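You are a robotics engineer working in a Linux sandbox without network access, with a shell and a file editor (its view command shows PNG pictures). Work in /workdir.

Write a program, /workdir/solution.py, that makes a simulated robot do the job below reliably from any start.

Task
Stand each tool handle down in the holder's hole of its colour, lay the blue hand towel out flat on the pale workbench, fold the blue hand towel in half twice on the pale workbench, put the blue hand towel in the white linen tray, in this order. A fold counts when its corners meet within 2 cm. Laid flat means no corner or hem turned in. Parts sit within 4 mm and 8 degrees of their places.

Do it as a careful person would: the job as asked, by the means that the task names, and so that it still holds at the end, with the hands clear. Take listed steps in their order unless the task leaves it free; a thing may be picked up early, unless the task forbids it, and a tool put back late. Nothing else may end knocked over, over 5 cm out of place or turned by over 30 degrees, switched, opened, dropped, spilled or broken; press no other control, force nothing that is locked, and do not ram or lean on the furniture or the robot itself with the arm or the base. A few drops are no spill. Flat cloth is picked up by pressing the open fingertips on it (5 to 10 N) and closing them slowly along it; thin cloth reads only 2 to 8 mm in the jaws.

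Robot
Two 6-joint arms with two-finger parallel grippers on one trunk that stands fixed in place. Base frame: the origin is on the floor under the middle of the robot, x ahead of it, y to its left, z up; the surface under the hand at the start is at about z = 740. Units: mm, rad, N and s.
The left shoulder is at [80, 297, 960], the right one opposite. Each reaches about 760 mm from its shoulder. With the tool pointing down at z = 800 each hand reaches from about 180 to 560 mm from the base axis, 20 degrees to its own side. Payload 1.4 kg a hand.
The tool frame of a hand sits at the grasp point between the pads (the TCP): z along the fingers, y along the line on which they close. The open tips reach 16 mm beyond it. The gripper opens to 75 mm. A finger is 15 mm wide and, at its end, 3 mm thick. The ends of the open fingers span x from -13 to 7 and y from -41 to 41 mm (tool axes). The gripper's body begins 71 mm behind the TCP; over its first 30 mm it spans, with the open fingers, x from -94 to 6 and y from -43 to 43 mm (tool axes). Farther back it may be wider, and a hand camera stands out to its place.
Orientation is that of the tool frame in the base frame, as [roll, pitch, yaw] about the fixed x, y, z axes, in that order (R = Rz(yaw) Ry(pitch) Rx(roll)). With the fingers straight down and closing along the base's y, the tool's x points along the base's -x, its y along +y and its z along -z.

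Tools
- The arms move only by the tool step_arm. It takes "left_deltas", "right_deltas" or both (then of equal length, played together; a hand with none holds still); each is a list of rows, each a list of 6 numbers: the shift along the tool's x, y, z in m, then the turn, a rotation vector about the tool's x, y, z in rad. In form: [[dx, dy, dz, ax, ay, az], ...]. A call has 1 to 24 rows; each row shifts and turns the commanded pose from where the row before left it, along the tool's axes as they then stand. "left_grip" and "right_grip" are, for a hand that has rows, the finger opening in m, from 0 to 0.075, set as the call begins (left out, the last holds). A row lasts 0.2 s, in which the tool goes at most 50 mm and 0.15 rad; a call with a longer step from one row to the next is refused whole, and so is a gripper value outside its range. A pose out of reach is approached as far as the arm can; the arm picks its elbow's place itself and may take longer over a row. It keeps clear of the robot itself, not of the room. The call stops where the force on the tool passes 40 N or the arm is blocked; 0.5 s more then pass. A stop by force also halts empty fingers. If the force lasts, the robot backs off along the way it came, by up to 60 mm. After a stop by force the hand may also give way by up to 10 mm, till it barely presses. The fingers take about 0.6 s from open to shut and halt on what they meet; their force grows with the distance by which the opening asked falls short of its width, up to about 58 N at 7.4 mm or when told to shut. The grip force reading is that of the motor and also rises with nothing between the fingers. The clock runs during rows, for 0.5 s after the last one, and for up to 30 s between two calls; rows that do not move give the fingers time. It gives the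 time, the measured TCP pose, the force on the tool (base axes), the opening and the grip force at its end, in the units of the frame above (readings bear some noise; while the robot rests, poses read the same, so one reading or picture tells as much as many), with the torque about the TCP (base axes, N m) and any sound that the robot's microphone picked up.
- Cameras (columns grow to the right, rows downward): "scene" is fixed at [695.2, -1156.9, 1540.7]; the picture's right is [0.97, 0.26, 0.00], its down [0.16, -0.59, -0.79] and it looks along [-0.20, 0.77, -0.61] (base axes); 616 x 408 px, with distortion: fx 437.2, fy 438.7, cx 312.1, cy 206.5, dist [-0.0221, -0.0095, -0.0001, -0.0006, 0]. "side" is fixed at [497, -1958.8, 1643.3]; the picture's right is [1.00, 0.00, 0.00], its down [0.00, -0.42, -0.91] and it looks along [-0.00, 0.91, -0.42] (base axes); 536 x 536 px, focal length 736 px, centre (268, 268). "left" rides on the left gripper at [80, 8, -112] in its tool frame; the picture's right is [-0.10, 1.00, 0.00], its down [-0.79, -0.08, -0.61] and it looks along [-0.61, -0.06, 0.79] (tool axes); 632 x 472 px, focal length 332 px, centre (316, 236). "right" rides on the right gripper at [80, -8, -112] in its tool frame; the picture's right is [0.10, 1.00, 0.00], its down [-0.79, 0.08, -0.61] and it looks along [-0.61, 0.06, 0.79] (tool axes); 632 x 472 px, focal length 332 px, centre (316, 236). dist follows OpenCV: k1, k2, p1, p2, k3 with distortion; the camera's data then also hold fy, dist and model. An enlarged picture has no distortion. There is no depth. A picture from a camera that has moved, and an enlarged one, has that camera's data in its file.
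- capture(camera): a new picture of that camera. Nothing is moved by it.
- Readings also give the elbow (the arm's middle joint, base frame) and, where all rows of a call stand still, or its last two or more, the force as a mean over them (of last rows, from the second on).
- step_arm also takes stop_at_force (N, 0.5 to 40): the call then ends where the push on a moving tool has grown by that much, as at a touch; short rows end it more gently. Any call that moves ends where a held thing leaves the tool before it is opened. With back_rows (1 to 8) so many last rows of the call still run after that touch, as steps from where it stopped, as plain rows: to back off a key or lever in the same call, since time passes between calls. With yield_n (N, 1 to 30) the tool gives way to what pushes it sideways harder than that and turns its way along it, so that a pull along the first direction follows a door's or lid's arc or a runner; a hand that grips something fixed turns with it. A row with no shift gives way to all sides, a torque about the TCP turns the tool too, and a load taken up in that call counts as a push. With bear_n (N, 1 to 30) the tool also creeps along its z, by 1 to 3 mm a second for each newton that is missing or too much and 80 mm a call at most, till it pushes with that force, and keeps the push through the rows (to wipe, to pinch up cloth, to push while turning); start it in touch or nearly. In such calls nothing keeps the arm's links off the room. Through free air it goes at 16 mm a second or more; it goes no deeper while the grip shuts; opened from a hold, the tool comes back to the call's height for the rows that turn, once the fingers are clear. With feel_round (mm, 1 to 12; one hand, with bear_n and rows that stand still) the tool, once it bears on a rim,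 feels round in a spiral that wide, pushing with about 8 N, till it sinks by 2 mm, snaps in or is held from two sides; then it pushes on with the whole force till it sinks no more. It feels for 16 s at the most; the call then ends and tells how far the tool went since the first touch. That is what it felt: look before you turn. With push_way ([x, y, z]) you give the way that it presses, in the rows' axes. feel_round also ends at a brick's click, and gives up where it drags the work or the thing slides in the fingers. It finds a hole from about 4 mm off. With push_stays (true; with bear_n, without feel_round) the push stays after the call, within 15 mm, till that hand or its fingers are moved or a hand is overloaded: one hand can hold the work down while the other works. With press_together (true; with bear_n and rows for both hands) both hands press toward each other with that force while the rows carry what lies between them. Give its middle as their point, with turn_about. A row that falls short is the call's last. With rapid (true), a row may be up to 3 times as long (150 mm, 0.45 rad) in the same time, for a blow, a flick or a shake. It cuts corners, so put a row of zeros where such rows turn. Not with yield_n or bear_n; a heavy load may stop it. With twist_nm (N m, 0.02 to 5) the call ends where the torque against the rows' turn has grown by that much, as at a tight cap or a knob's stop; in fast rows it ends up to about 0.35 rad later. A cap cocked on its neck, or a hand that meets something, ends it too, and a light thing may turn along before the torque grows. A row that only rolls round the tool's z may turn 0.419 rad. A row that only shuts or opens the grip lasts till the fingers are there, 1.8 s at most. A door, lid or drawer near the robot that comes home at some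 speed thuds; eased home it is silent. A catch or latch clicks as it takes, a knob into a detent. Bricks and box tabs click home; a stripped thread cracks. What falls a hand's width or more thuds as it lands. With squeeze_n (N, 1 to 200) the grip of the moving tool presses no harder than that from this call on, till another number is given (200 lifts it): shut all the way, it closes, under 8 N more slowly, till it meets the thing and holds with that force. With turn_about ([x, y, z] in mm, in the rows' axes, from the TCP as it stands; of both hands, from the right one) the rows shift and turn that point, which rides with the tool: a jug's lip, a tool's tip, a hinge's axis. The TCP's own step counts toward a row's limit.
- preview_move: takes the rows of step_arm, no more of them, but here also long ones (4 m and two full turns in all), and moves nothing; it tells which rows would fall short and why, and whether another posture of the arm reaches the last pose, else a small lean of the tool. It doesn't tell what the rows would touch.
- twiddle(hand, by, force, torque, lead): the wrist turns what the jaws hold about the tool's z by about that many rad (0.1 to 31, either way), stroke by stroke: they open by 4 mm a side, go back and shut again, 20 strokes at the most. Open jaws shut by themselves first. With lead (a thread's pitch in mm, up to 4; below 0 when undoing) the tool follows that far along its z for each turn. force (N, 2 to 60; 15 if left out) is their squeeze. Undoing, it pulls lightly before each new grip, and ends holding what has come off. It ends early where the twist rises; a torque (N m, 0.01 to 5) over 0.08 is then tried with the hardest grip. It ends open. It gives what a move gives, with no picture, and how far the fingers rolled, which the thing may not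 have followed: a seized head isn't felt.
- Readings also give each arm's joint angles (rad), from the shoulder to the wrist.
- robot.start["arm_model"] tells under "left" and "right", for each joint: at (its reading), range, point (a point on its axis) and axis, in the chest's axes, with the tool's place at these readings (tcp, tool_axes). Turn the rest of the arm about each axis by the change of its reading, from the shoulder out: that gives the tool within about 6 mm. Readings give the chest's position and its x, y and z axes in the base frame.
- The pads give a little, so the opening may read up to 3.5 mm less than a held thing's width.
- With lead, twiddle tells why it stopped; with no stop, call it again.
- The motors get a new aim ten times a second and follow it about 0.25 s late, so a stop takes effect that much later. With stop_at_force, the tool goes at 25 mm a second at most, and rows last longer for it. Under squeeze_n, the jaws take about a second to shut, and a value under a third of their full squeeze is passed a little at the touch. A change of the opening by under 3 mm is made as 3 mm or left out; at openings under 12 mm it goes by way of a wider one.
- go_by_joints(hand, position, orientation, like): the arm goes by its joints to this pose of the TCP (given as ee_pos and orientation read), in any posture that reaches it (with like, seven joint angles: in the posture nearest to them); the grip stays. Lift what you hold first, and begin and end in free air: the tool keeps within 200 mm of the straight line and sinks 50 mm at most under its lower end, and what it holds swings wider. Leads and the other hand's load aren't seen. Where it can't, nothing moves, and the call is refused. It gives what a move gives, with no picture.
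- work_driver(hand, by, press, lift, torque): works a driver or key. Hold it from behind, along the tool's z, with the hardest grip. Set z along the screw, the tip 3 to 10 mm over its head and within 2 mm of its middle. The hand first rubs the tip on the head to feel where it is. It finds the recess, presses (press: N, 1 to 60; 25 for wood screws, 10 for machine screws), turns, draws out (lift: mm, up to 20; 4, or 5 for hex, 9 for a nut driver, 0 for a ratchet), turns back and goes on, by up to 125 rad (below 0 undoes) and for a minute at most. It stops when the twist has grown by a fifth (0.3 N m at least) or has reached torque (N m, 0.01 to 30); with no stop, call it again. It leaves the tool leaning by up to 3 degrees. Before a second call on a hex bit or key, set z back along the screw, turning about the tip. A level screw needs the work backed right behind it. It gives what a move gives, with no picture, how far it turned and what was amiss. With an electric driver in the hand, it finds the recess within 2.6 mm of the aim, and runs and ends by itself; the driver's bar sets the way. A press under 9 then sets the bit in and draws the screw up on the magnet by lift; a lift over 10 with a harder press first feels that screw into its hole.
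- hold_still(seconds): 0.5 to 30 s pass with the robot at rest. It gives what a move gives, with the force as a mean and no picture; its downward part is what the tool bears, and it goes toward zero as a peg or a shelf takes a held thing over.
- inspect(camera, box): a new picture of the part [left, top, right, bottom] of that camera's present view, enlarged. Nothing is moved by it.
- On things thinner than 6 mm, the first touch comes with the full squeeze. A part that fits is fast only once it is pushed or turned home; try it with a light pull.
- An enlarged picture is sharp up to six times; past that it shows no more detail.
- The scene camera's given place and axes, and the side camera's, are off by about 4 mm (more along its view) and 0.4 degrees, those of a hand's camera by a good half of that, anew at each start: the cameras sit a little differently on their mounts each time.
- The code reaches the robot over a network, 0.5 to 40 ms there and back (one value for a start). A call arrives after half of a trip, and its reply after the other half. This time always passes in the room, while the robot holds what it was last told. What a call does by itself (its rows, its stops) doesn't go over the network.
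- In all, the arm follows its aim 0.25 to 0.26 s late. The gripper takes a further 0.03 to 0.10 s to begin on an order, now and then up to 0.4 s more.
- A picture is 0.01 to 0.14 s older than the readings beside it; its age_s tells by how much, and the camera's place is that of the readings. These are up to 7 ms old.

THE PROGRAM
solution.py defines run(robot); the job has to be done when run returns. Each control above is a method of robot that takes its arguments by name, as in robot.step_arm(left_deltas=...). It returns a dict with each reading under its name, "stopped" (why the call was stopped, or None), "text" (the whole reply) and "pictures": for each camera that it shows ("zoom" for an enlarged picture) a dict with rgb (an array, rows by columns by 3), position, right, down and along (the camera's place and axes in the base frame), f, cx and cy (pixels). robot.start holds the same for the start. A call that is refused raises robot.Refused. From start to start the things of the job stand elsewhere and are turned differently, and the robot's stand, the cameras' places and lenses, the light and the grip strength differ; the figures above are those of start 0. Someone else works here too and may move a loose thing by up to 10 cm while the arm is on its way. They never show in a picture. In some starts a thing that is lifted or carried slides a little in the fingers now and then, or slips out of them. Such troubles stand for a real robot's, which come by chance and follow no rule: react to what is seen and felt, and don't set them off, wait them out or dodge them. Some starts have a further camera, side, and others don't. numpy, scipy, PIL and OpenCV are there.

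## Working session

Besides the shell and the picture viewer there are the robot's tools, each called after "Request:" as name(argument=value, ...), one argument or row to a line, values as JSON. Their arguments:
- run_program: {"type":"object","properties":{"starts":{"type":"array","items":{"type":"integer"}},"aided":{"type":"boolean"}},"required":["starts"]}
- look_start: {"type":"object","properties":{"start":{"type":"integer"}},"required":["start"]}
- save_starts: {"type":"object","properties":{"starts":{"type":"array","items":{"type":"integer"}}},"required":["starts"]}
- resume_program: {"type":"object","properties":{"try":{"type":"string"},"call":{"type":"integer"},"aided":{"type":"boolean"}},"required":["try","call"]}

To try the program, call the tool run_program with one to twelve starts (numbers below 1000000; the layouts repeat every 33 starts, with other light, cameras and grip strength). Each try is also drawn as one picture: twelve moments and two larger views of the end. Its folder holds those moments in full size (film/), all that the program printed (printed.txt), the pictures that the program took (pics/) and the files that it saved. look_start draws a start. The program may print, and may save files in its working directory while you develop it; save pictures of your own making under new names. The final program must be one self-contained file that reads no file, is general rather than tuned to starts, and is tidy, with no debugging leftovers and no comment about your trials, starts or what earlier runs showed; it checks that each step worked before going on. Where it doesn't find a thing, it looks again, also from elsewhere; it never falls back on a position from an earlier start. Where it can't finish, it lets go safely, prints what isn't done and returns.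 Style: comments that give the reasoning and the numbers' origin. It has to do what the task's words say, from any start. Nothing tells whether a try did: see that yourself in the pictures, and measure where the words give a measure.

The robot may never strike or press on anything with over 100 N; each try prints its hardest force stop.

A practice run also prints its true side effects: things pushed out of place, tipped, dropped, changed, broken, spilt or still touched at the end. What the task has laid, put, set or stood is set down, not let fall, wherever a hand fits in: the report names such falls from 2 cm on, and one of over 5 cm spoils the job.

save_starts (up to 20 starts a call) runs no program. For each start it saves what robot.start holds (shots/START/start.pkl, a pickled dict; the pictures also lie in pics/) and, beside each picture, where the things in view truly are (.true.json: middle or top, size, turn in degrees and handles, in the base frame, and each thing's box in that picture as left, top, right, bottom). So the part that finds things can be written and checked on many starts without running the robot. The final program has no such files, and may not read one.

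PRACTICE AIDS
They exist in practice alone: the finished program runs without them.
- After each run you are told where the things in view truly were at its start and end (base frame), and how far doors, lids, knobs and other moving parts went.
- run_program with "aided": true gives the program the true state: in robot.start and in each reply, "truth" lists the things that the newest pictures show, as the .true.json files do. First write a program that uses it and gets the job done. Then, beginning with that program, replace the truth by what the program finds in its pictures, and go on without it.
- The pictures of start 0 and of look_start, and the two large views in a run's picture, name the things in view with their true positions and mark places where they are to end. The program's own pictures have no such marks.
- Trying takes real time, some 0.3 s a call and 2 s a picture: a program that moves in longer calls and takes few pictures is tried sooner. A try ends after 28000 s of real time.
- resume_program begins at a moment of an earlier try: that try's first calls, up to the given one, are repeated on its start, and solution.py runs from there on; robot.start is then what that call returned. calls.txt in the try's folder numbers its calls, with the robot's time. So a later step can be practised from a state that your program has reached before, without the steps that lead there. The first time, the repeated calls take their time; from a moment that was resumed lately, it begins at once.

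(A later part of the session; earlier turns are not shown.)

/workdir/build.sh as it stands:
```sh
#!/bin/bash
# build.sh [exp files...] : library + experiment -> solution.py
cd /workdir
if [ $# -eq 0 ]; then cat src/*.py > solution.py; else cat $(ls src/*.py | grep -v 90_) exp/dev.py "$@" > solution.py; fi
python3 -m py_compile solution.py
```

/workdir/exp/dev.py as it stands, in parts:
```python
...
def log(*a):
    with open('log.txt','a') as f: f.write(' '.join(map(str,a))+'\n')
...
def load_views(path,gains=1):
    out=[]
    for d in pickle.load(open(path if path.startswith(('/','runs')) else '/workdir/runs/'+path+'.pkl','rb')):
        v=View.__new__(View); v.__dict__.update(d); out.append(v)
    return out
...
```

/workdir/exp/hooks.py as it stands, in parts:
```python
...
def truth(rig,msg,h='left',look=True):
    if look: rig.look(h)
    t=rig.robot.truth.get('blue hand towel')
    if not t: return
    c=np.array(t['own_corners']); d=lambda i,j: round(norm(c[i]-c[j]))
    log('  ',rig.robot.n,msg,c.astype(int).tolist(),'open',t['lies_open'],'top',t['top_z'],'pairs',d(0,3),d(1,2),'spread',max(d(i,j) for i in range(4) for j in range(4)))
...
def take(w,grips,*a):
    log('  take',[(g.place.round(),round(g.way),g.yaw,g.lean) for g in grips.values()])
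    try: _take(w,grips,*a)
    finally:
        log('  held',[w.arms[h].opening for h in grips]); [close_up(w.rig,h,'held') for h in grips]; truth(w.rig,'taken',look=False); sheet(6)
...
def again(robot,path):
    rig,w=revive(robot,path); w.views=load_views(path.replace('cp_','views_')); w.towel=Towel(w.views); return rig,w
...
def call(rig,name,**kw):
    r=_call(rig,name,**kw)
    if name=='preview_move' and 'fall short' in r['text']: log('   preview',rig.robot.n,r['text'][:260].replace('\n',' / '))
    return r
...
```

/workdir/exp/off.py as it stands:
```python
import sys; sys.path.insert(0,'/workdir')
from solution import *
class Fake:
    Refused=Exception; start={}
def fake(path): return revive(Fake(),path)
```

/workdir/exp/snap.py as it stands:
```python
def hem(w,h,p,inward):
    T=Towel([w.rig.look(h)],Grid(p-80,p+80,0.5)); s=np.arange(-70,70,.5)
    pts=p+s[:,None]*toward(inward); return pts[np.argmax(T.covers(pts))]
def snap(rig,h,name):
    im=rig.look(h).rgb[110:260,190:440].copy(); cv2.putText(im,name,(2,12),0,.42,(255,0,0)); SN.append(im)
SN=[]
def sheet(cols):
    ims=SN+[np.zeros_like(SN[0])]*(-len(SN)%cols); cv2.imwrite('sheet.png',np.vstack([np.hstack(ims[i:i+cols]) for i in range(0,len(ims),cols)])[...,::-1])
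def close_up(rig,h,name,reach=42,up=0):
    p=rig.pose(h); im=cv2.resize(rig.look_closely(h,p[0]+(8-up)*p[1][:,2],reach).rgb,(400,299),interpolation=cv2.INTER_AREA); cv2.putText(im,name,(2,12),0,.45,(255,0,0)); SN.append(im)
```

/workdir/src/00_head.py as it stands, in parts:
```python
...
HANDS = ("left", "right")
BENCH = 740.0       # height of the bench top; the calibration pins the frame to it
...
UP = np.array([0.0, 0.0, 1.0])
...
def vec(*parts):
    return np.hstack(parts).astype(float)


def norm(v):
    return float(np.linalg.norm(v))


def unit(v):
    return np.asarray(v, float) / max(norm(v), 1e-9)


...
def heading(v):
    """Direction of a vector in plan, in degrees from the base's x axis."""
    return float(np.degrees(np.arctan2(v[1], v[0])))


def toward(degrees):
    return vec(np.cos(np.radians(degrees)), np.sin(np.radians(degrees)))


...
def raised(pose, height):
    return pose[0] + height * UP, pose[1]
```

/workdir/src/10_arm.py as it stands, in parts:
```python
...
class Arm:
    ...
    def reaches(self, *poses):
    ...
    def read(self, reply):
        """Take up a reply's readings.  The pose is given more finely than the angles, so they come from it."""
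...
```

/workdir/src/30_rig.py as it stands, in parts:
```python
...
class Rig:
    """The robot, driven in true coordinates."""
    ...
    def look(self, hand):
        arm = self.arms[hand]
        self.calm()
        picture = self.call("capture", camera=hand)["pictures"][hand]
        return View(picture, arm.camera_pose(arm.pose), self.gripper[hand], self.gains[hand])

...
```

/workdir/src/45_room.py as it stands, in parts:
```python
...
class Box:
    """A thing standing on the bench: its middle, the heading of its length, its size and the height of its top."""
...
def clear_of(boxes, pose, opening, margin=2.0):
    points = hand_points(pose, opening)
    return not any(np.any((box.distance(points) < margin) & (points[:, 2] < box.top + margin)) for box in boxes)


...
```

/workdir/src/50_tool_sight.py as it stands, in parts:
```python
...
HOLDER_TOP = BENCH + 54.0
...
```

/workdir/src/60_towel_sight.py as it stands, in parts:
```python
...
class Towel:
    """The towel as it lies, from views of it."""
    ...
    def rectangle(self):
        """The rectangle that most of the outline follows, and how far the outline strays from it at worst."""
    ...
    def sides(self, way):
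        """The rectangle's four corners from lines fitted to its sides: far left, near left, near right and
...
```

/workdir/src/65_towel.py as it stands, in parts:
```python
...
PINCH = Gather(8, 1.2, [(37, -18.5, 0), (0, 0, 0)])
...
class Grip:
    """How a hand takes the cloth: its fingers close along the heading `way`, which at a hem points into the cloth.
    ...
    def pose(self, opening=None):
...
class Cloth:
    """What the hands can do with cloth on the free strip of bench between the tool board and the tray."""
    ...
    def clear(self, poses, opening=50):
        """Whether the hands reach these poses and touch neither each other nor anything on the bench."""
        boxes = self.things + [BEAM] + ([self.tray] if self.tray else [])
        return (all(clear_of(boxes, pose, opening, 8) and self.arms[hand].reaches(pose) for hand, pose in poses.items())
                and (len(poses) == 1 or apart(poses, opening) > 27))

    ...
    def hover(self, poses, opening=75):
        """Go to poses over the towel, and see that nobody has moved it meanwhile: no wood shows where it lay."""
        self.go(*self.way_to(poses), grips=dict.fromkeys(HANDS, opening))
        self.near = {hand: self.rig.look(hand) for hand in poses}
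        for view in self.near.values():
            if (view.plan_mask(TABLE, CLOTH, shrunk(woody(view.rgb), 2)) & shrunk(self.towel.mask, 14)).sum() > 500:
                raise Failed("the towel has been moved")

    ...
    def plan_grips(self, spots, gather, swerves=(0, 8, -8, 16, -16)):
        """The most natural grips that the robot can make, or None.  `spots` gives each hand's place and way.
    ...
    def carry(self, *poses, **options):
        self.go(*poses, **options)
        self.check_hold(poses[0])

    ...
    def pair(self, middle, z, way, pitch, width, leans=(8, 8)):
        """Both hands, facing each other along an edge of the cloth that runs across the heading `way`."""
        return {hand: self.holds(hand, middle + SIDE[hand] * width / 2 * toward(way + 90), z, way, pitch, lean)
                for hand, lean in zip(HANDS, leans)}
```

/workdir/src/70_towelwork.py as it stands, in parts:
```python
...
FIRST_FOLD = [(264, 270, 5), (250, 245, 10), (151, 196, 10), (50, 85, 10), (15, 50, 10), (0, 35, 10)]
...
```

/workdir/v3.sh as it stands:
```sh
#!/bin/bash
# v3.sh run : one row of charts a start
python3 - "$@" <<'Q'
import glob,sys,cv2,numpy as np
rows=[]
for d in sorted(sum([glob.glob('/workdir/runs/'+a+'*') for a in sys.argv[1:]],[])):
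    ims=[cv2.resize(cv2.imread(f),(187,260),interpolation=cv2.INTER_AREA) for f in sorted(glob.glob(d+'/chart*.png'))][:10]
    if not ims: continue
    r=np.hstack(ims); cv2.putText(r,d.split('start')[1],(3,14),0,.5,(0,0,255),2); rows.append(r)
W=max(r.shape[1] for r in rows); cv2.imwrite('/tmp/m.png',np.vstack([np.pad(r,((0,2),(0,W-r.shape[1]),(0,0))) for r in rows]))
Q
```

```bash
cd /workdir; cat > lg.sh <<'Q'
#!/bin/bash
# lg.sh RUN : short logs
for d in /workdir/runs/$1*; do echo "== $(basename $d)"; grep -v "^CHECKPOINT\|^   [0-9][0-9] [0-9]* open" $d/log.txt | sed -E 's/array//g; s/np.float64//g; s/ +/ /g; s/; the commanded pose is now the measured one//; s/, 74[0-9]\]/]/g; s/hand would fall short: row [0-9, ]*//' | cut -c1-${2:-150}; done
Q
chmod +x lg.sh; ./lg.sh 119; ./v3.sh 119
```

```text
== 119_start408
PRINT calibrated: pictures agree within 1.23 mm
tools left [] 147
edge 189.0 limit 186.46172541265133
 157 [[438, -85], [466, -171, 789], [339, -223], [176, -31, 734]] open 0.35 top 802.0 pairs 268 145 spread 327
 179 [[438, -86], [465, -170, 789], [219, -131], [360, 124]] open 0.38 top 792.0 pairs 224 254 spread 316
 preview 180 right (row 24: the arm would meet the robot's body; short by 14.0 mm and 0.0 rad; no clear posture reaches the last pose from here; it do
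 take [(([356., 113.]), -45, -90.0, 8), (([ 230., -113.]), -17, 90.0, 0)]
 held [2.3, 2.8]
 199 taken [[438, -86], [465, -170, 789], [226, -126, 767], [355, 119, 762]] open 0.39 top 791.0 pairs 222 244 spread 310
 220 [[690, 139], [691, -151], [225, -158], [227, 137]] open 0.98 top 753.0 pairs 463 466 spread 552
 241 [[690, 139], [691, -151], [217, -158], [216, 136]] open 0.99 top 746.0 pairs 474 474 spread 559
 take [(([459., 125.]), 0, -90.0, 8), (([ 459., -138.]), 0, 90.0, 8)]
 held [2.1, 2.1]
 261 taken [[665, 142], [667, -148], [235, -160], [233, 135]] open 0.92 top 771.0 pairs 432 432 spread 525
 276 [[248, -34], [501, -177], [496, -191], [242, -41]] open 0.51 top 756.0 pairs 9 15 spread 295
 take [(([482., 72.]), -30, -90.0, 0), (([387., -95.]), -30, 90.0, 24)]
 ! 289 ['stopped in row 3 (left hand): the held thing left the tool']
 ! 293 ['stops so far: 1', 'stopped in row 3 (right hand): the arm was blocked']
PRINT lopsided [-3, 0]
 held [3.0, 3.2]
 300 taken [[266, -46], [498, -170], [492, -181], [261, -52]] open 0.45 top 771.0 pairs 8 13 spread 265
 315 [[505, -140], [504, -144], [493, -156], [498, -148]] open 0.27 top 766.0 pairs 11 17 spread 20
 tray [ 392.6 -410.6] -10
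 320 tray [[505, -140], [504, -144], [493, -156], [498, -148]] open 0.27 top 766.0 pairs 11 17 spread 20
 take [(([ 452., -151.]), 86, 270.0, 8)]
 ! 333 ['stops so far: 1', 'stopped in row 2 (right hand): the held thing left the tool']
 held [8.3]
 341 taken [[480, -145, 757], [478, -138, 756], [473, -146], [473, -143, 754]] open 0.24 top 767.0 pairs 8 14 spread 14
 tray [ 392.6 -410.6] -10
 352 tray [[256, -455], [253, -452, 750], [242, -439], [254, -445]] open 0.26 top 773.0 pairs 10 17 spread 21
PRINT left over []
== 119_start411
PRINT calibrated: pictures agree within 0.89 mm
tools left [] 140
edge 226.5 limit 134.62908016123774
 150 [[488, -135], [516, -221, 789], [389, -273], [226, -81, 734]] open 0.35 top 802.0 pairs 268 145 spread 327
 175 [[488, -135], [516, -221, 789], [292, -213], [393, 57]] open 0.35 top 797.0 pairs 214 229 spread 308
 take [(([382., 40.]), -19, -90.0, 8), (([ 288., -199.]), -9, 90.0, 8)]
 held [2.8, 2.1]
 195 taken [[488, -135], [516, -221, 789], [290, -219, 767], [390, 60, 753]] open 0.34 top 791.0 pairs 219 227 spread 310
 216 [[716, 83], [714, -209], [250, -207], [252, 90]] open 0.98 top 756.0 pairs 464 464 spread 550
 238 [[716, 83], [714, -209], [239, -206], [242, 89]] open 0.99 top 753.0 pairs 474 475 spread 558
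 take [(([477., 69.]), 0, -90.0, 8), (([ 477., -196.]), 0, 90.0, 8)]
 held [2.1, 1.8]
 259 taken [[699, 82], [690, -212], [271, -216], [263, 83]] open 0.92 top 762.0 pairs 436 419 spread 522
 275 [[263, -78], [521, -220], [506, -238], [252, -81]] open 0.51 top 758.0 pairs 11 23 spread 303
 take [(([490., 24.]), -31, -90.0, 0), (([ 388., -142.]), -31, 90.0, 24)]
 ! 293 ['stopped in row 3 (left hand): the held thing left the tool']
PRINT lopsided [16, -8]
 held [2.4, 3.5]
 301 taken [[274, -70], [485, -225], [454, -235], [266, -69]] open 0.45 top 775.0 pairs 8 33 spread 269
 316 [[520, -196], [520, -198], [496, -223], [512, -202]] open 0.27 top 766.0 pairs 10 35 spread 36
 take [(([365., -7.]), -8, -90.0, 13), (([ 361., -192.]), -4, 90.0, 18)]
 ! 330 ['stopped in row 3 (left hand): the held thing left the tool']
 held [6.6, 8.4]
 335 taken [[507, -185], [507, -186], [471, -216], [500, -191]] open 0.25 top 784.0 pairs 9 47 spread 48
 352 [[535, 111], [548, 72], [369, -186], [402, -154]] open 0.4 top 779.0 pairs 297 314 spread 340
PRINT the towel: no short hem lies free
 365 [[535, 111], [548, 72], [369, -186], [402, -154]] open 0.4 top 779.0 pairs 297 314 spread 340
PRINT the towel: no short hem lies free
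 378 [[535, 111], [548, 72], [369, -186], [402, -154]] open 0.4 top 779.0 pairs 297 314 spread 340
PRINT the towel: no short hem lies free
 391 [[535, 111], [548, 72], [369, -186], [402, -154]] open 0.4 top 779.0 pairs 297 314 spread 340
PRINT the towel: no short hem lies free
 404 [[535, 111], [548, 72], [369, -186], [402, -154]] open 0.4 top 779.0 pairs 297 314 spread 340
PRINT the towel: no short hem lies free
PRINT EXC RuntimeError('enough') [('main', 1895), ('run', 1652), ('s2', 1889)]
== 119_start420
PRINT calibrated: pictures agree within 0.75 mm
 ! 73 ["left hand out of reach, approached as far as the arm can: row 5 (row 5: the arm would meet the robot's body; short by 4.0 mm and 0.017 rad)"]
PRINT the black tool: out of reach
tools left [] 152
edge 171.0 limit 132.3175134165918
 163 [[438, -135], [466, -221, 789], [339, -273], [176, -81, 734]] open 0.35 top 802.0 pairs 268 145 spread 327
 184 [[438, -137], [465, -220, 789], [249, -223], [329, 59]] open 0.36 top 795.0 pairs 224 221 spread 314
 take [(([312., 43.]), -29, -90.0, 8), (([ 238., -208.]), -3, 90.0, 8)]
 held [2.8, 2.7]
 201 taken [[438, -137], [466, -220, 789], [249, -224, 770], [328, 56, 759]] open 0.35 top 791.0 pairs 223 218 spread 310
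 223 [[712, 72], [706, -219], [240, -213], [246, 84]] open 1.0 top 753.0 pairs 466 466 spread 551
 246 [[712, 72], [706, -219], [232, -213], [241, 83]] open 1.0 top 746.0 pairs 471 474 spread 558
PRINT the towel: the hands can't get at the towel to fold it
 260 [[712, 72], [706, -219], [232, -213], [241, 83]] open 1.0 top 746.0 pairs 471 474 spread 558
PRINT the towel: the hands can't get at the towel to fold it
 274 [[712, 72], [706, -219], [232, -213], [241, 83]] open 1.0 top 746.0 pairs 471 474 spread 558
PRINT the towel: the hands can't get at the towel to fold it
 288 [[712, 72], [706, -219], [232, -213], [241, 83]] open 1.0 top 746.0 pairs 471 474 spread 558
PRINT the towel: the hands can't get at the towel to fold it
 302 [[712, 72], [706, -219], [232, -213], [241, 83]] open 1.0 top 746.0 pairs 471 474 spread 558
PRINT the towel: the hands can't get at the towel to fold it
 316 [[712, 72], [706, -219], [232, -213], [241, 83]] open 1.0 top 746.0 pairs 471 474 spread 558
PRINT the towel: the hands can't get at the towel to fold it
 330 [[712, 72], [706, -219], [232, -213], [241, 83]] open 1.0 top 746.0 pairs 471 474 spread 558
PRINT the towel: the hands can't get at the towel to fold it
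 344 [[712, 72], [706, -219], [232, -213], [241, 83]] open 1.0 top 746.0 pairs 471 474 spread 558
PRINT the towel: the hands can't get at the towel to fold it
PRINT EXC RuntimeError('enough') [('main', 1895), ('run', 1652), ('s2', 1889)]
```

View /tmp/m.png

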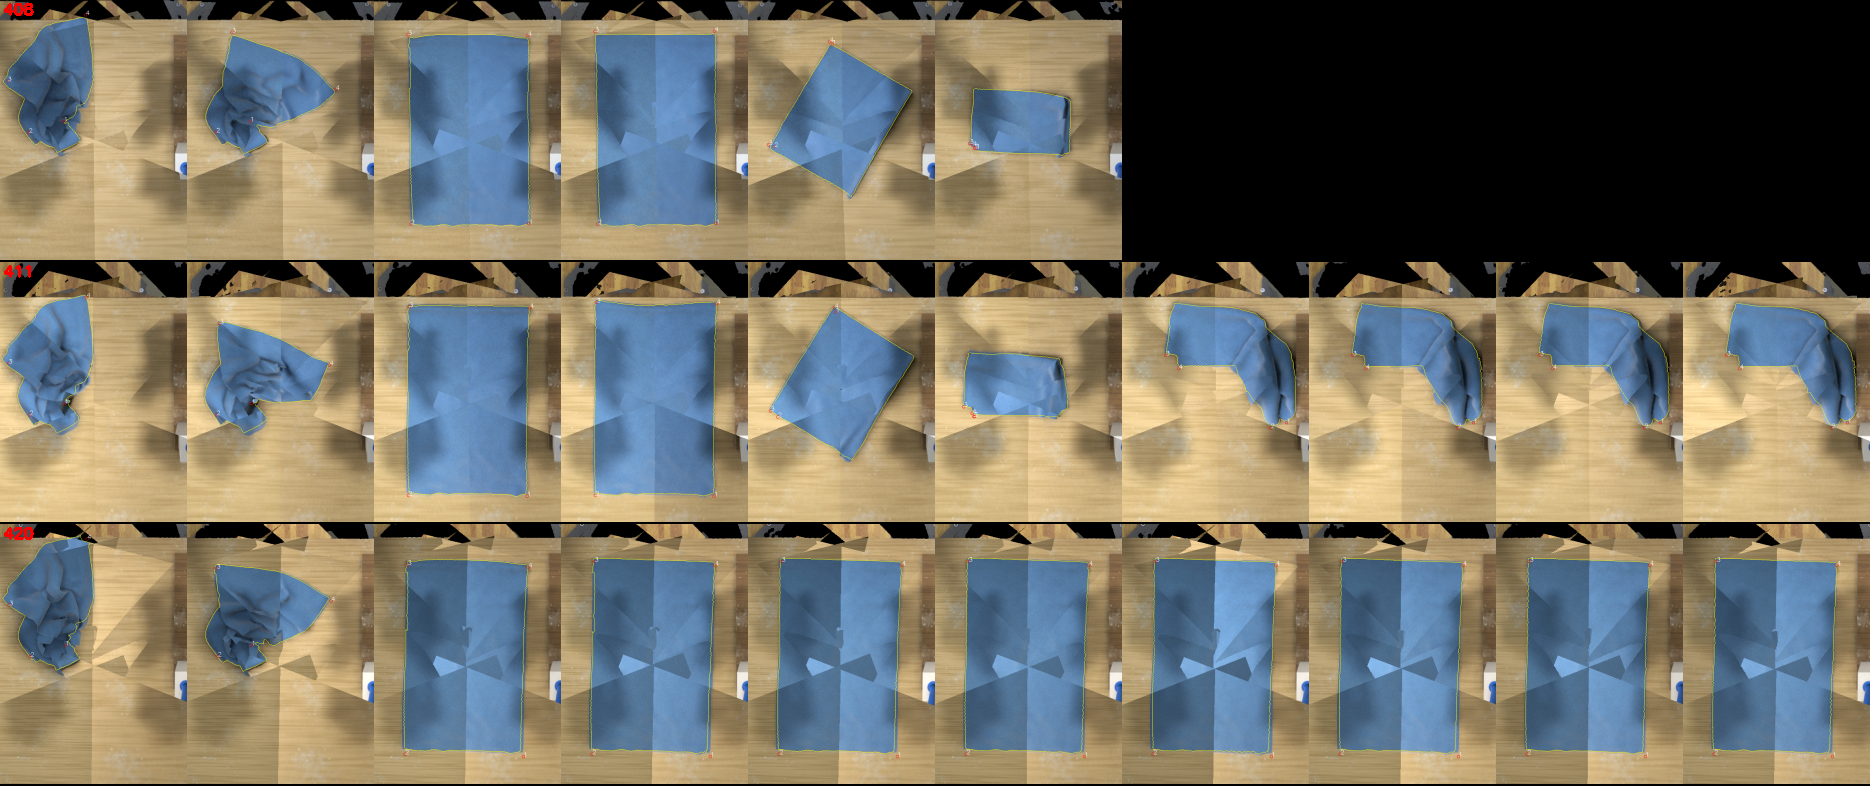

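```bash
cd /workdir && grep CHECKPOINT runs/112_start405/log.txt; cat >> exp/hooks.py <<'Q'
def stand_tools(w):
    m=w.things[0]
    if len(w.things)==1: w.things+=[Box(m.middle+k*36*m.axes[0],0,24,24,HOLDER_TOP+120) for k in range(-2,3)]
Q
cat > exp/t74.py <<'Q'
def mism(rig,way,msg):
    rig.look('left'); c=np.array(rig.robot.truth['blue hand towel']['own_corners']); A=np.array([vec(toward(way),0),vec(toward(way+90),0),UP])
    log('   ',rig.robot.n,msg,'near-far (along,across,z) left',A@(c[3]-c[0]),'right',A@(c[2]-c[1]),'z',c[:,2],'pitch',[round(float(np.degrees(np.arcsin(rig.pose(h)[1][:2,2]@toward(way))))) for h in HANDS])
def fold1(w,tables,way=56,sign=-1,insets=(14,14)):
    rig=w.rig; towel=w.towel; middle=vec(max(430, w.edge + 200), min(w.limit - 215, 20))
    far_left, near_left, near_right, far_right = towel.sides(towel.rectangle()[0].yaw)
    left, right = (far_left + near_left) / 2, (far_right + near_right) / 2
    half, across = (norm(far_left - near_left) + norm(far_right - near_right)) / 4, unit(left - right)
    left, right, lying = left - insets[0] * across, right + insets[1] * across, heading(across) - 90
    grips = w.plan_grips({"left": (left, lying), "right": (right, lying)}, PINCH, swerves=(0,))
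    held = norm(grips["left"].pose()[0] - grips["right"].pose()[0]) + 3, [grip.lean for grip in grips.values()]
    w.hover({hand: raised(grip.pose(), 60) for hand, grip in grips.items()}, 37); w.take(grips)
    w.carry(*[w.pair((left + right) / 2, BENCH + z, lying, pitch, *held) for z, pitch in ((0.7 * half, 5), (half + 36, 20))],speed=120)
    for name,laying in tables.items():
        path = [w.pair(middle + sign * (short + 15 - half / 2) * toward(way), BENCH + z, way, sign * pitch, *held) for short, z, pitch in laying]
        try:
            w.carry(path[0],speed=120); rig.call("hold_still", seconds=2); mism(rig,way,name+' hang')
            w.carry(*path[1:3], speed=110); mism(rig,way,name+' touch')
            w.carry(*path[3:], speed=110); mism(rig,way,name+' LAID')
        except Failed as f: log(name,f)
        w.carry(w.pair(middle,BENCH+200,way,0,*held),w.pair(middle,BENCH+half+40,way,0,*held),speed=150)
def T(p): return [(250, 265, p), (240, 240, p), (151, 192, p), (50, 85, p/2), (15, 50, 10), (0, 35, 10)]
def main(robot):
    rig,w=again(robot,'112_start405/cp_04'); stand_tools(w)
    fold1(w,{'old':FIRST_FOLD,'p30':T(30),'p50':T(50),'p70':T(70),'p-15':T(-15)})
Q
./build.sh exp/snap.py exp/hooks.py exp/t74.py; cat > /tmp/e.py <<'Q'
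exec(open('/workdir/exp/off.py').read())
import builtins; P=builtins.print
rig,w=fake('119_start420/cp_04'); T=Towel(load_views('119_start420/views_04'))
fl,nl,nr,fr=T.sides(0); P(fl,nl,nr,fr,[b.middle for b in w.things])
for inset in (14,29,44):
  for lean in (8,0,-8,-16,-24):
    g=Grip((fl+nl)/2-(0,inset),0,-90,lean,PINCH); a=w.arms['left']
    P(inset,lean,[(clear_of(w.things,p,o,8),a.reaches(p)) for p,o in ((g.pose(),50),(raised(g.pose(),75),75))])
Q
python3 /tmp/e.py
```

```text
CHECKPOINT cal call 24 clock 21.0
CHECKPOINT 01 call 34 clock 44.2
CHECKPOINT 02 call 60 clock 80.8
CHECKPOINT 03 call 102 clock 137.0
CHECKPOINT 04 call 122 clock 156.8
CHECKPOINT 05 call 158 clock 210.0
CHECKPOINT 06 call 197 clock 264.0
[702.4  63. ] [232.7  82.1] [ 223.7 -212. ] [ 694.3 -223.3] [array([506.7, 237.3]), array([506.7, 273.3]), array([506.8, 201.3]), array([506.5, 165. ]), array([506.8, 237.3]), array([506.8, 309.7])]
14 8 [(False, True), (True, True)]
14 0 [(False, True), (True, True)]
14 -8 [(False, True), (True, False)]
14 -16 [(True, False), (True, False)]
14 -24 [(True, False), (True, False)]
29 8 [(False, True), (True, True)]
29 0 [(False, True), (True, True)]
29 -8 [(True, False), (True, False)]
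29 -16 [(True, False), (True, False)]
29 -24 [(True, False), (True, False)]
44 8 [(False, True), (True, True)]
44 0 [(False, True), (True, False)]
44 -8 [(True, False), (True, False)]
44 -16 [(True, False), (True, False)]
44 -24 [(True, False), (True, False)]
```

Request:
resume_program(
  try="112_start405",
  call=122,
  aided=true,
)

```text
start 405: the program ran to its end; ended at 193 s after 29 calls; force stops 0; side effects: none; picture: runs/120_start405/film.png
truly, at the start (base frame, mm): clay tool holder middle [562.0, 240.0, 771.0], turned -90.0 degrees; red round brush middle [302.0, 245.0, 767.0], turned 135.0 degrees; blue flat brush middle [347.0, 246.0, 767.0], turned 135.0 degrees; green loop tool middle [392.0, 243.0, 767.0], turned 134.0 degrees; yellow ball tool middle [437.0, 245.0, 767.0], turned 139.0 degrees; black paddle tool middle [482.0, 244.0, 767.0], turned 137.0 degrees; blue hand towel middle [421.0, -159.0, 757.0], its own corners [[488.0, -135.0, 741.0], [516.0, -221.0, 789.0], [389.0, -273.0, 741.0], [226.0, -81.0, 734.0]], 35% lying open; pale workbench top [582.0, -150.0, 740.0], turned -90.0 degrees; kit tray top [426.0, -484.0, 744.0], turned -83.0 degrees; tool rest middle [392.0, 274.0, 757.0], turned -90.0 degrees; tool board middle [437.0, 240.0, 744.0], turned -90.0 degrees
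truly, at the end (base frame, mm): clay tool holder middle [562.0, 240.0, 771.0], turned -90.0 degrees; red round brush middle [302.0, 245.0, 767.0], turned 135.0 degrees; blue flat brush middle [347.0, 246.0, 767.0], turned 135.0 degrees; green loop tool middle [392.0, 243.0, 767.0], turned 134.0 degrees; yellow ball tool middle [437.0, 245.0, 767.0], turned 139.0 degrees; black paddle tool middle [482.0, 244.0, 767.0], turned 137.0 degrees; blue hand towel middle [480.0, -68.0, 742.0], its own corners [[716.0, 66.0, 741.0], [693.0, -223.0, 741.0], [255.0, -210.0, 741.0], [263.0, 85.0, 741.0]], 95% lying open; pale workbench top [582.0, -150.0, 740.0], turned -90.0 degrees; kit tray top [426.0, -484.0, 744.0], turned -83.0 degrees; tool board middle [437.0, 240.0, 744.0], turned -90.0 degrees; tool rest middle [392.0, 274.0, 757.0], turned -90.0 degrees; white linen tray middle [426.0, -484.0, 755.0], turned -83.0 degrees; shirt board middle [691.0, -450.0, 504.0], turned -90.0 degrees
```

```bash
cd /workdir; ./lg.sh 120 200
```

```text
== 120_start405
 take [(([477., 62.]), -1, -90.0, 8), (([ 471., -202.]), -1, 90.0, 8)]
 held [37.2, 37.5]
 151 taken [[716, 66], [693, -223], [255, -210], [263, 85]] open 0.95 top 753.0 pairs 453 438 spread 537
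PRINT EXC Failed('the fingers have missed the cloth, or a layer of it') [('main', 1913), ('fold1', 1900), ('take', 1864), ('take', 1401)]
```

```bash
cd /workdir && ls runs/120_start405; tail -30 runs/120_start405/calls.txt | cut -c1-230; grep -A2 "CHECKPOINT 04" runs/112_start405/log.txt | cut -c1-150
```

```text
calls.txt
film
film.png
log.txt
pics
printed.txt
sheet.png
solution.py
122 156.8 s capture
123 157.6 s preview_move
124 161.7 s step_arm
125 164.7 s hold_still
126 164.7 s capture
127 164.7 s capture
128 165.5 s step_arm
129 166.5 s step_arm
130 167.3 s step_arm
131 168.0 s step_arm
132 168.7 s step_arm
133 169.4 s step_arm
134 170.3 s step_arm
135 171.8 s step_arm
136 172.9 s step_arm
137 174.2 s step_arm
138 175.5 s step_arm
139 176.8 s step_arm
140 182.8 s step_arm
141 183.9 s step_arm
142 184.6 s step_arm
143 185.3 s step_arm
144 186.0 s step_arm
145 187.0 s step_arm
146 188.5 s step_arm
147 190.5 s step_arm
148 191.7 s step_arm
149 192.8 s step_arm
150 192.8 s inspect
151 192.9 s inspect
CHECKPOINT 04 call 122 clock 156.8
  take [(array([477.,  62.]), -1, -90.0, 8), (array([ 471., -202.]), -1, 90.0, 8)]
  held [2.7, 2.7]
```

```bash
cd /workdir && cat >> exp/hooks.py <<'Q'
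OPEN=[]
_call3=Rig.call
def call3(rig,name,**kw):
    r=_call3(rig,name,**kw)
    if name=='step_arm': OPEN.append([(rig.arms[h].opening,round(rig.arms[h].force[2])) for h in HANDS if h+'_deltas' in kw])
    return r
Rig.call=call3
_wf=Cloth.work_fingers
def wf(w,grips,openings):
    OPEN.clear(); _wf(w,grips,openings)
    if openings[0]: log('    fingers',*['/'.join('%.1f@%d'%x for x in o) for o in OPEN[-len(openings)-1:]])
Cloth.work_fingers=wf
Q
./build.sh exp/snap.py exp/hooks.py exp/t74.py; cp runs/120_start405/sheet.png /tmp/m.png
```

```text
(no output)
```

Request:
resume_program(
  try="112_start405",
  call=122,
  aided=true,
)

```text
start 405: the program ran to its end; ended at 281 s after 72 calls; force stops 0; side effects: kit towel is still touched; picture: runs/121_start405/film.png
truly, at the start (base frame, mm): clay tool holder middle [562.0, 240.0, 771.0], turned -90.0 degrees; red round brush middle [302.0, 245.0, 767.0], turned 135.0 degrees; blue flat brush middle [347.0, 246.0, 767.0], turned 135.0 degrees; green loop tool middle [392.0, 243.0, 767.0], turned 134.0 degrees; yellow ball tool middle [437.0, 245.0, 767.0], turned 139.0 degrees; black paddle tool middle [482.0, 244.0, 767.0], turned 137.0 degrees; blue hand towel middle [421.0, -159.0, 757.0], its own corners [[488.0, -135.0, 741.0], [516.0, -221.0, 789.0], [389.0, -273.0, 741.0], [226.0, -81.0, 734.0]], 35% lying open; pale workbench top [582.0, -150.0, 740.0], turned -90.0 degrees; kit tray top [426.0, -484.0, 744.0], turned -83.0 degrees; tool rest middle [392.0, 274.0, 757.0], turned -90.0 degrees; tool board middle [437.0, 240.0, 744.0], turned -90.0 degrees
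truly, at the end (base frame, mm): clay tool holder middle [562.0, 240.0, 771.0], turned -90.0 degrees; red round brush middle [302.0, 245.0, 767.0], turned 135.0 degrees; blue flat brush middle [347.0, 246.0, 767.0], turned 135.0 degrees; green loop tool middle [392.0, 243.0, 767.0], turned 134.0 degrees; yellow ball tool middle [437.0, 245.0, 767.0], turned 139.0 degrees; black paddle tool middle [482.0, 244.0, 767.0], turned 137.0 degrees; blue hand towel middle [441.0, -79.0, 885.0], its own corners [[315.0, -9.0, 771.0], [564.0, -156.0, 772.0], [564.0, -163.0, 775.0], [314.0, -13.0, 772.0]], 5% lying open; pale workbench top [582.0, -150.0, 740.0], turned -90.0 degrees; kit tray top [426.0, -484.0, 744.0], turned -83.0 degrees; tool board middle [437.0, 240.0, 744.0], turned -90.0 degrees; tool rest middle [392.0, 274.0, 757.0], turned -90.0 degrees; white linen tray middle [426.0, -484.0, 755.0], turned -83.0 degrees
```

```bash
cd /workdir; ./lg.sh 121 200
```

```text
== 121_start405
 take [(([477., 62.]), -1, -90.0, 8), (([ 471., -202.]), -1, 90.0, 8)]
 fingers 36.9@5/37.5@6 29.4@7/29.7@9 23.4@9/23.7@9 17.7@10/18.0@10 12.9@10/13.2@11 2.1@10/2.7@10 2.1@-2/2.7@-2
 held [2.1, 2.7]
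 143 taken [[698, 79], [693, -215], [253, -207], [268, 89]] open 0.93 top 765.0 pairs 430 440 spread 529
 ! 145 ['left hand out of reach, approached as far as the arm can: row 14 (row 14: the arm would meet the other arm; short by 6.0 mm and 0.017 rad)']
 147 old hang near-far (along,across,z) left [-10.5 1.3 5. ] right [-10.5 -5.9 3. ] z [769. 765. 768. 774.] pitch [-10, 5]
 150 old touch near-far (along,across,z) left [-8.6 -3.4 0. ] right [-10.8 -3.7 0. ] z [741. 741. 741. 741.] pitch [-10, 5]
 153 old LAID near-far (along,across,z) left [-7.2 -3.6 0. ] right [-8.6 -3.4 0. ] z [741. 741. 741. 741.] pitch [-10, 14]
 157 p30 hang near-far (along,across,z) left [-1.9 1.1 7. ] right [-7.8 -2.8 6. ] z [755. 768. 774. 762.] pitch [-29, -6]
 160 p30 touch near-far (along,across,z) left [-10.5 -2.3 0. ] right [-12.7 -2.6 0. ] z [741. 741. 741. 741.] pitch [-29, -3]
 163 p30 LAID near-far (along,across,z) left [-5.5 -2.5 0. ] right [-8.6 -3.4 0. ] z [741. 741. 741. 741.] pitch [-12, 14]
 167 p50 hang near-far (along,across,z) left [-2.5 1.9 10. ] right [-10.8 -0.1 7. ] z [757. 778. 785. 767.] pitch [-47, -17]
 170 p50 touch near-far (along,across,z) left [-8.9 -1.2 0. ] right [-12.7 -2.6 0. ] z [741. 741. 741. 741.] pitch [-49, -11]
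 173 p50 LAID near-far (along,across,z) left [-7.2 -3.6 0. ] right [-8.8 -4.8 0. ] z [741. 741. 741. 741.] pitch [-12, 14]
 177 p70 hang near-far (along,across,z) left [-3.4 8.6 14. ] right [-8.6 3.8 8. ] z [762. 780. 788. 776.] pitch [-64, -24]
 180 p70 touch near-far (along,across,z) left [-3.6 3.6 0. ] right [-8.6 3.8 0. ] z [741. 741. 741. 741.] pitch [-68, -17]
 183 p70 LAID near-far (along,across,z) left [-1.1 1.7 2. ] right [-8.9 2.4 0. ] z [741. 741. 741. 743.] pitch [-13, 14]
 187 p-15 hang near-far (along,across,z) left [-5.8 -0.3 3. ] right [-13. -4. 2.] z [758. 780. 782. 761.] pitch [5, 22]
 190 p-15 touch near-far (along,across,z) left [-11.1 -5.1 0. ] right [-9.7 -5.3 0. ] z [741. 741. 741. 741.] pitch [15, 20]
 193 p-15 LAID near-far (along,across,z) left [-9.4 -3.9 0. ] right [-10.2 -4.5 0. ] z [741. 741. 741. 741.] pitch [-8, 14]
```

```bash
cd /workdir && for d in runs/10[3-6]_*; do echo "== $d"; tail -3 $d/solution.py | cut -c1-220; grep -E "take|pairs" $d/log.txt | sed -E 's/array//g; s/ +/ /g; s/, 74[0-9]\]/]/g' | cut -c1-140; done; sed -n '/^def fold4/,/^def main/p' runs/106_*/solution.py | head -16 | cut -c1-200
```

```text
== runs/103_start330
def main(robot):
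    rig,w=again(robot,'094_start330/cp_04')
    fold4(w,w.towel,NARROW,(14,14),vec(430,-65),56,True,(5,9))
 take [(([464., 65.]), -1, -90.0, 8), (([ 457., -198.]), -1, 90.0, 8)]
 127 taken [[690, 96], [703, -196], [267, -213], [265, 85]] open 0.92 top 760.0 pairs 425 436 spread 524
 127 taken uvz [[689, -103], [705, 189], [269, 210], [264, -88]] 3-0 [-425, 15, 0] 2-1 [-436, 21, 0] top 760.0 spread 524
== runs/104_start330
def main(robot):
    rig,w=again(robot,'094_start330/cp_04')
    zfold(w,w.towel,vec(430,-65),56)
 take [(([233., 65.]), 0, -90.0, 8), (([ 229., -193.]), 0, 76.0, 8)]
 128 taken [[715, 77], [700, -215], [252, -197, 769], [248, 90]] open 0.96 top 785.0 pairs 467 449 spread 545
PRINT EXC Failed('the towel is not in the fingers') [('main', 1905), ('zfold', 1891), ('take_hem', 1467), ('take', 1823), ('take', 1380), ('
== runs/105_start330
def main(robot):
    rig,w=again(robot,'094_start330/cp_04')
    zfold(w,w.towel,vec(430,-65),56)
 take [(([232., 66.]), 0, -90.0, 8), (([ 230., -193.]), 0, 76.0, 8)]
 133 taken [[705, 88], [703, -205], [257, -193, 770], [260, 89, 767]] open 0.95 top 786.0 pairs 446 447 spread 532
== runs/106_start330
def main(robot):
    rig,w=again(robot,'094_start330/cp_04')
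    zfold(w,w.towel,vec(430,-65),56)
 take [(([232., 66.]), 0, -90.0, 8), (([ 230., -193.]), 0, 76.0, 8)]
 128 taken [[700, 89], [698, -204], [252, -193, 770], [255, 90, 767]] open 0.97 top 785.0 pairs 446 447 spread 532
def fold4(w,towel,stages,insets,middle,way,forward,shifts=(0,0),leans=(8,8),extra=3,path=None,pics=True):
    rig=w.rig; leans=dict(zip(HANDS,leans))
    far_left, near_left, near_right, far_right = towel.sides(towel.rectangle()[0].yaw)
    left, right = (far_left + near_left) / 2, (far_right + near_right) / 2
    half, across = (norm(far_left - near_left) + norm(far_right - near_right)) / 4, unit(left - right)
    lying, sign = heading(across) - 90, -1 if forward else 1
    left=left-insets[0]*across; right=right+insets[1]*across
    centre = (left + right) / 2
    st2=stages if isinstance(stages,dict) else dict.fromkeys(HANDS,stages)
    grips={h:Grip(p+s*sign*toward(lying),lying,-90*SIDE[h],leans[h],st2[h]) for h,p,s in zip(HANDS,(left,right),shifts)}
    held=norm(grips['left'].pose()[0]-grips['right'].pose()[0])
    log('apart',round(apart({h:g.pose() for h,g in grips.items()},50)),'held',round(held),'half',round(half))
    def pair(c,z,way,pitch): return {h:w.holds(h,c+SIDE[h]*(held+extra)/2*toward(way+90),BENCH+z,way,pitch,leans[h]) for h in HANDS}
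    def at(short, z, pitch): return pair(middle + sign * (short + 15 - half / 2) * toward(way), z, way, sign * pitch)
    def st(m): log('       ',[(rig.pose(h)[0].round(),round(np.degrees(np.arcsin(rig.pose(h)[1][:2,2]@toward(way))))) for h in HANDS],round(norm(rig.pose('left')[0]-rig.pose('right')[0])))
    w.hover({hand: raised(grip.pose(), 60) for hand, grip in grips.items()}, st2['left'][0][1]); uv(rig,'before',lying,False)
```

```bash
cd /workdir && cat > /tmp/e.py <<'Q'
exec(open('/workdir/exp/off.py').read())
import builtins,glob,re,ast; P=builtins.print
for f in sorted(glob.glob('/workdir/runs/*/log.txt')):
    if int(f.split('runs/')[1][:3])<90: continue
    L=open(f).read().split('\n')
    for i,l in enumerate(L):
        m=re.match(r'\s+(\d\d) \d+ open (\S+)',l)
        if not m or m.group(2)=='None': continue
        o=float(m.group(2))
        if not(.48<o<.54 or o>.97): continue
        try: c=np.array(ast.literal_eval(re.search(r'\[\[.*\]\]',L[i+1]).group(0)),float)[:,:2]
        except Exception: continue
        T=Towel(load_views(f.replace('log.txt','views_%s.pkl'%m.group(1))))
        try: s=T.sides(T.rectangle()[0].yaw)
        except Failed: continue
        fl,nl,nr,fr=s; name=f.split('runs/')[1][:12]+'/'+m.group(1)
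        if o<.6:
            v=unit(c[1]-c[0]); u=vec(v[1],-v[0])
            P('half',name,'o near/far',np.round([(c[3]-c[0])@u,(c[2]-c[1])@u]),'v',np.round([(c[3]-c[0])@v,(c[2]-c[1])@v]),'| len near/far',round(norm(nl-nr)),round(norm(fl-fr)),'hem',round(norm(nr-fr)),'fold',round(norm(nl-fl)),'stray',round(T.rectangle()[1]))
        else:
            t=np.array([c[0],c[3],c[2],c[1]]); d=np.array(s)-t
            P('flat',name,'err x fl,nl,nr,fr',d[:,0].round(),'y',d[:,1].round(),'len',round(norm(fl-nl)),round(norm(fr-nr)),'true',round(norm(t[0]-t[1])),round(norm(t[2]-t[3])))
Q
python3 /tmp/e.py | uniq -f2
```

```text
flat 090_start335/01 err x fl,nl,nr,fr [6. 7. 9. 7.] y [-4. -5.  1. -8.] len 473 471 true 474 473
half 090_start335/02 o near/far [10. 11.] v [-4.  3.] | len near/far 237 234 hem 296 fold 293 stray 2
flat 094_start330/03 err x fl,nl,nr,fr [-13. -17. -19. -16.] y [-14.  -5.  -5.  -8.] len 470 471 true 466 467
flat 094_start330/04 err x fl,nl,nr,fr [-14. -12. -14. -16.] y [-14.  -6.  -7.  -7.] len 471 472 true 472 474
half 094_start330/05 o near/far [ 6. 10.] v [-1.  3.] | len near/far 234 234 hem 299 fold 297 stray 3
half 094_start330/06 o near/far [ 6. 10.] v [-1.  3.] | len near/far 234 235 hem 297 fold 298 stray 3
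flat 094_start332/04 err x fl,nl,nr,fr [ -9. -13. -10.  -8.] y [-2. -1.  1. -3.] len 470 471 true 466 469
flat 094_start332/05 err x fl,nl,nr,fr [-10.  -6.  -5. -10.] y [-3. -0.  3. -5.] len 471 470 true 475 476
half 094_start332/06 o near/far [9. 8.] v [1. 6.] | len near/far 234 234 hem 298 fold 293 stray 3
half 094_start332/07 o near/far [9. 8.] v [1. 6.] | len near/far 234 236 hem 300 fold 295 stray 3
half 094_start332/08 o near/far [9. 8.] v [1. 6.] | len near/far 235 236 hem 300 fold 295 stray 3
flat 094_start335/03 err x fl,nl,nr,fr [ 3. -1. -2.  4.] y [-5. -1.  1. -5.] len 472 470 true 468 464
flat 094_start335/04 err x fl,nl,nr,fr [ 1.  0. -4.  4.] y [-3.  0.  0. -4.] len 469 472 true 468 464
half 094_start335/05 o near/far [ 9. 11.] v [-3.  3.] | len near/far 235 233 hem 298 fold 294 stray 3
flat 094_start337/04 err x fl,nl,nr,fr [-4. -1. -3. -2.] y [ 1. -2.  8. -2.] len 462 463 true 465 462
flat 094_start337/05 err x fl,nl,nr,fr [-5.  3.  4. -4.] y [-2. -0.  6. -2.] len 468 464 true 476 473
half 094_start337/06 o near/far [ 9. 12.] v [0. 3.] | len near/far 235 228 hem 299 fold 291 stray 6
flat 112_start399/03 err x fl,nl,nr,fr [ 1. -4. -8. -5.] y [-13.  -7.  -2. -14.] len 468 470 true 463 467
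flat 112_start399/04 err x fl,nl,nr,fr [ 1. -4. -8. -3.] y [-13.  -6.  -4. -12.] len 468 472 true 463 467
half 112_start399/05 o near/far [9. 8.] v [-2.  3.] | len near/far 233 231 hem 300 fold 295 stray 3
flat 112_start404/04 err x fl,nl,nr,fr [-5. -7. -6. -2.] y [4. 1. 5. 8.] len 469 469 true 467 465
flat 112_start404/05 err x fl,nl,nr,fr [-5. -1. -3. -2.] y [5. 0. 2. 8.] len 471 472 true 475 471
half 112_start404/06 o near/far [10. 11.] v [-1.  4.] | len near/far 235 235 hem 299 fold 295 stray 3
flat 112_start405/03 err x fl,nl,nr,fr [ -7. -11.  -8.  -5.] y [-4. -4. -4. -4.] len 469 468 true 466 465
flat 112_start405/04 err x fl,nl,nr,fr [-6. -4. -2. -5.] y [-7. -2. -6. -4.] len 470 471 true 471 474
half 112_start405/05 o near/far [4. 7.] v [0. 2.] | len near/far 235 233 hem 299 fold 294 stray 4
flat 119_start408/03 err x fl,nl,nr,fr [4. 0. 0. 3.] y [1. 0. 3. 3.] len 467 469 true 463 466
flat 119_start408/04 err x fl,nl,nr,fr [4. 9. 7. 4.] y [0. 2. 2. 4.] len 469 470 true 474 474
half 119_start408/05 o near/far [ 9. 15.] v [-2.  3.] | len near/far 232 235 hem 300 fold 296 stray 3
flat 119_start411/03 err x fl,nl,nr,fr [-4. -4. -3. -5.] y [-3. -4. -2. -1.] len 465 463 true 464 464
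flat 119_start411/04 err x fl,nl,nr,fr [-5.  1.  3. -3.] y [-3. -3. -3. -3.] len 468 469 true 474 475
half 119_start411/05 o near/far [ 8. 23.] v [-8. -4.] | len near/far 234 237 hem 301 fold 296 stray 3
flat 119_start420/03 err x fl,nl,nr,fr [-11. -11. -15. -11.] y [-8. -4.  2. -4.] len 466 470 true 466 466
flat 119_start420/04 err x fl,nl,nr,fr [-10.  -8.  -8. -12.] y [-9. -1.  1. -4.] len 470 471 true 471 474
flat 119_start420/05 err x fl,nl,nr,fr [ -9.  -9.  -9. -10.] y [-9. -2. -2. -4.] len 471 473 true 471 474
flat 119_start420/06 err x fl,nl,nr,fr [-10.  -8.  -9. -11.] y [-7. -2. -3. -3.] len 470 472 true 471 474
flat 119_start420/07 err x fl,nl,nr,fr [-10.  -8.  -8. -11.] y [-8. -0. -2. -2.] len 469 472 true 471 474
flat 119_start420/08 err x fl,nl,nr,fr [-10.  -7.  -8. -11.] y [-9. -1. -3. -2.] len 468 471 true 471 474
flat 119_start420/09 err x fl,nl,nr,fr [ -9.  -8.  -8. -11.] y [-7. -2. -2. -4.] len 470 472 true 471 474
flat 119_start420/10 err x fl,nl,nr,fr [ -9.  -7.  -8. -11.] y [-8. -1. -1. -5.] len 469 471 true 471 474
flat 119_start420/11 err x fl,nl,nr,fr [ -9.  -7.  -8. -12.] y [-9. -0. -2. -5.] len 469 470 true 471 474
```

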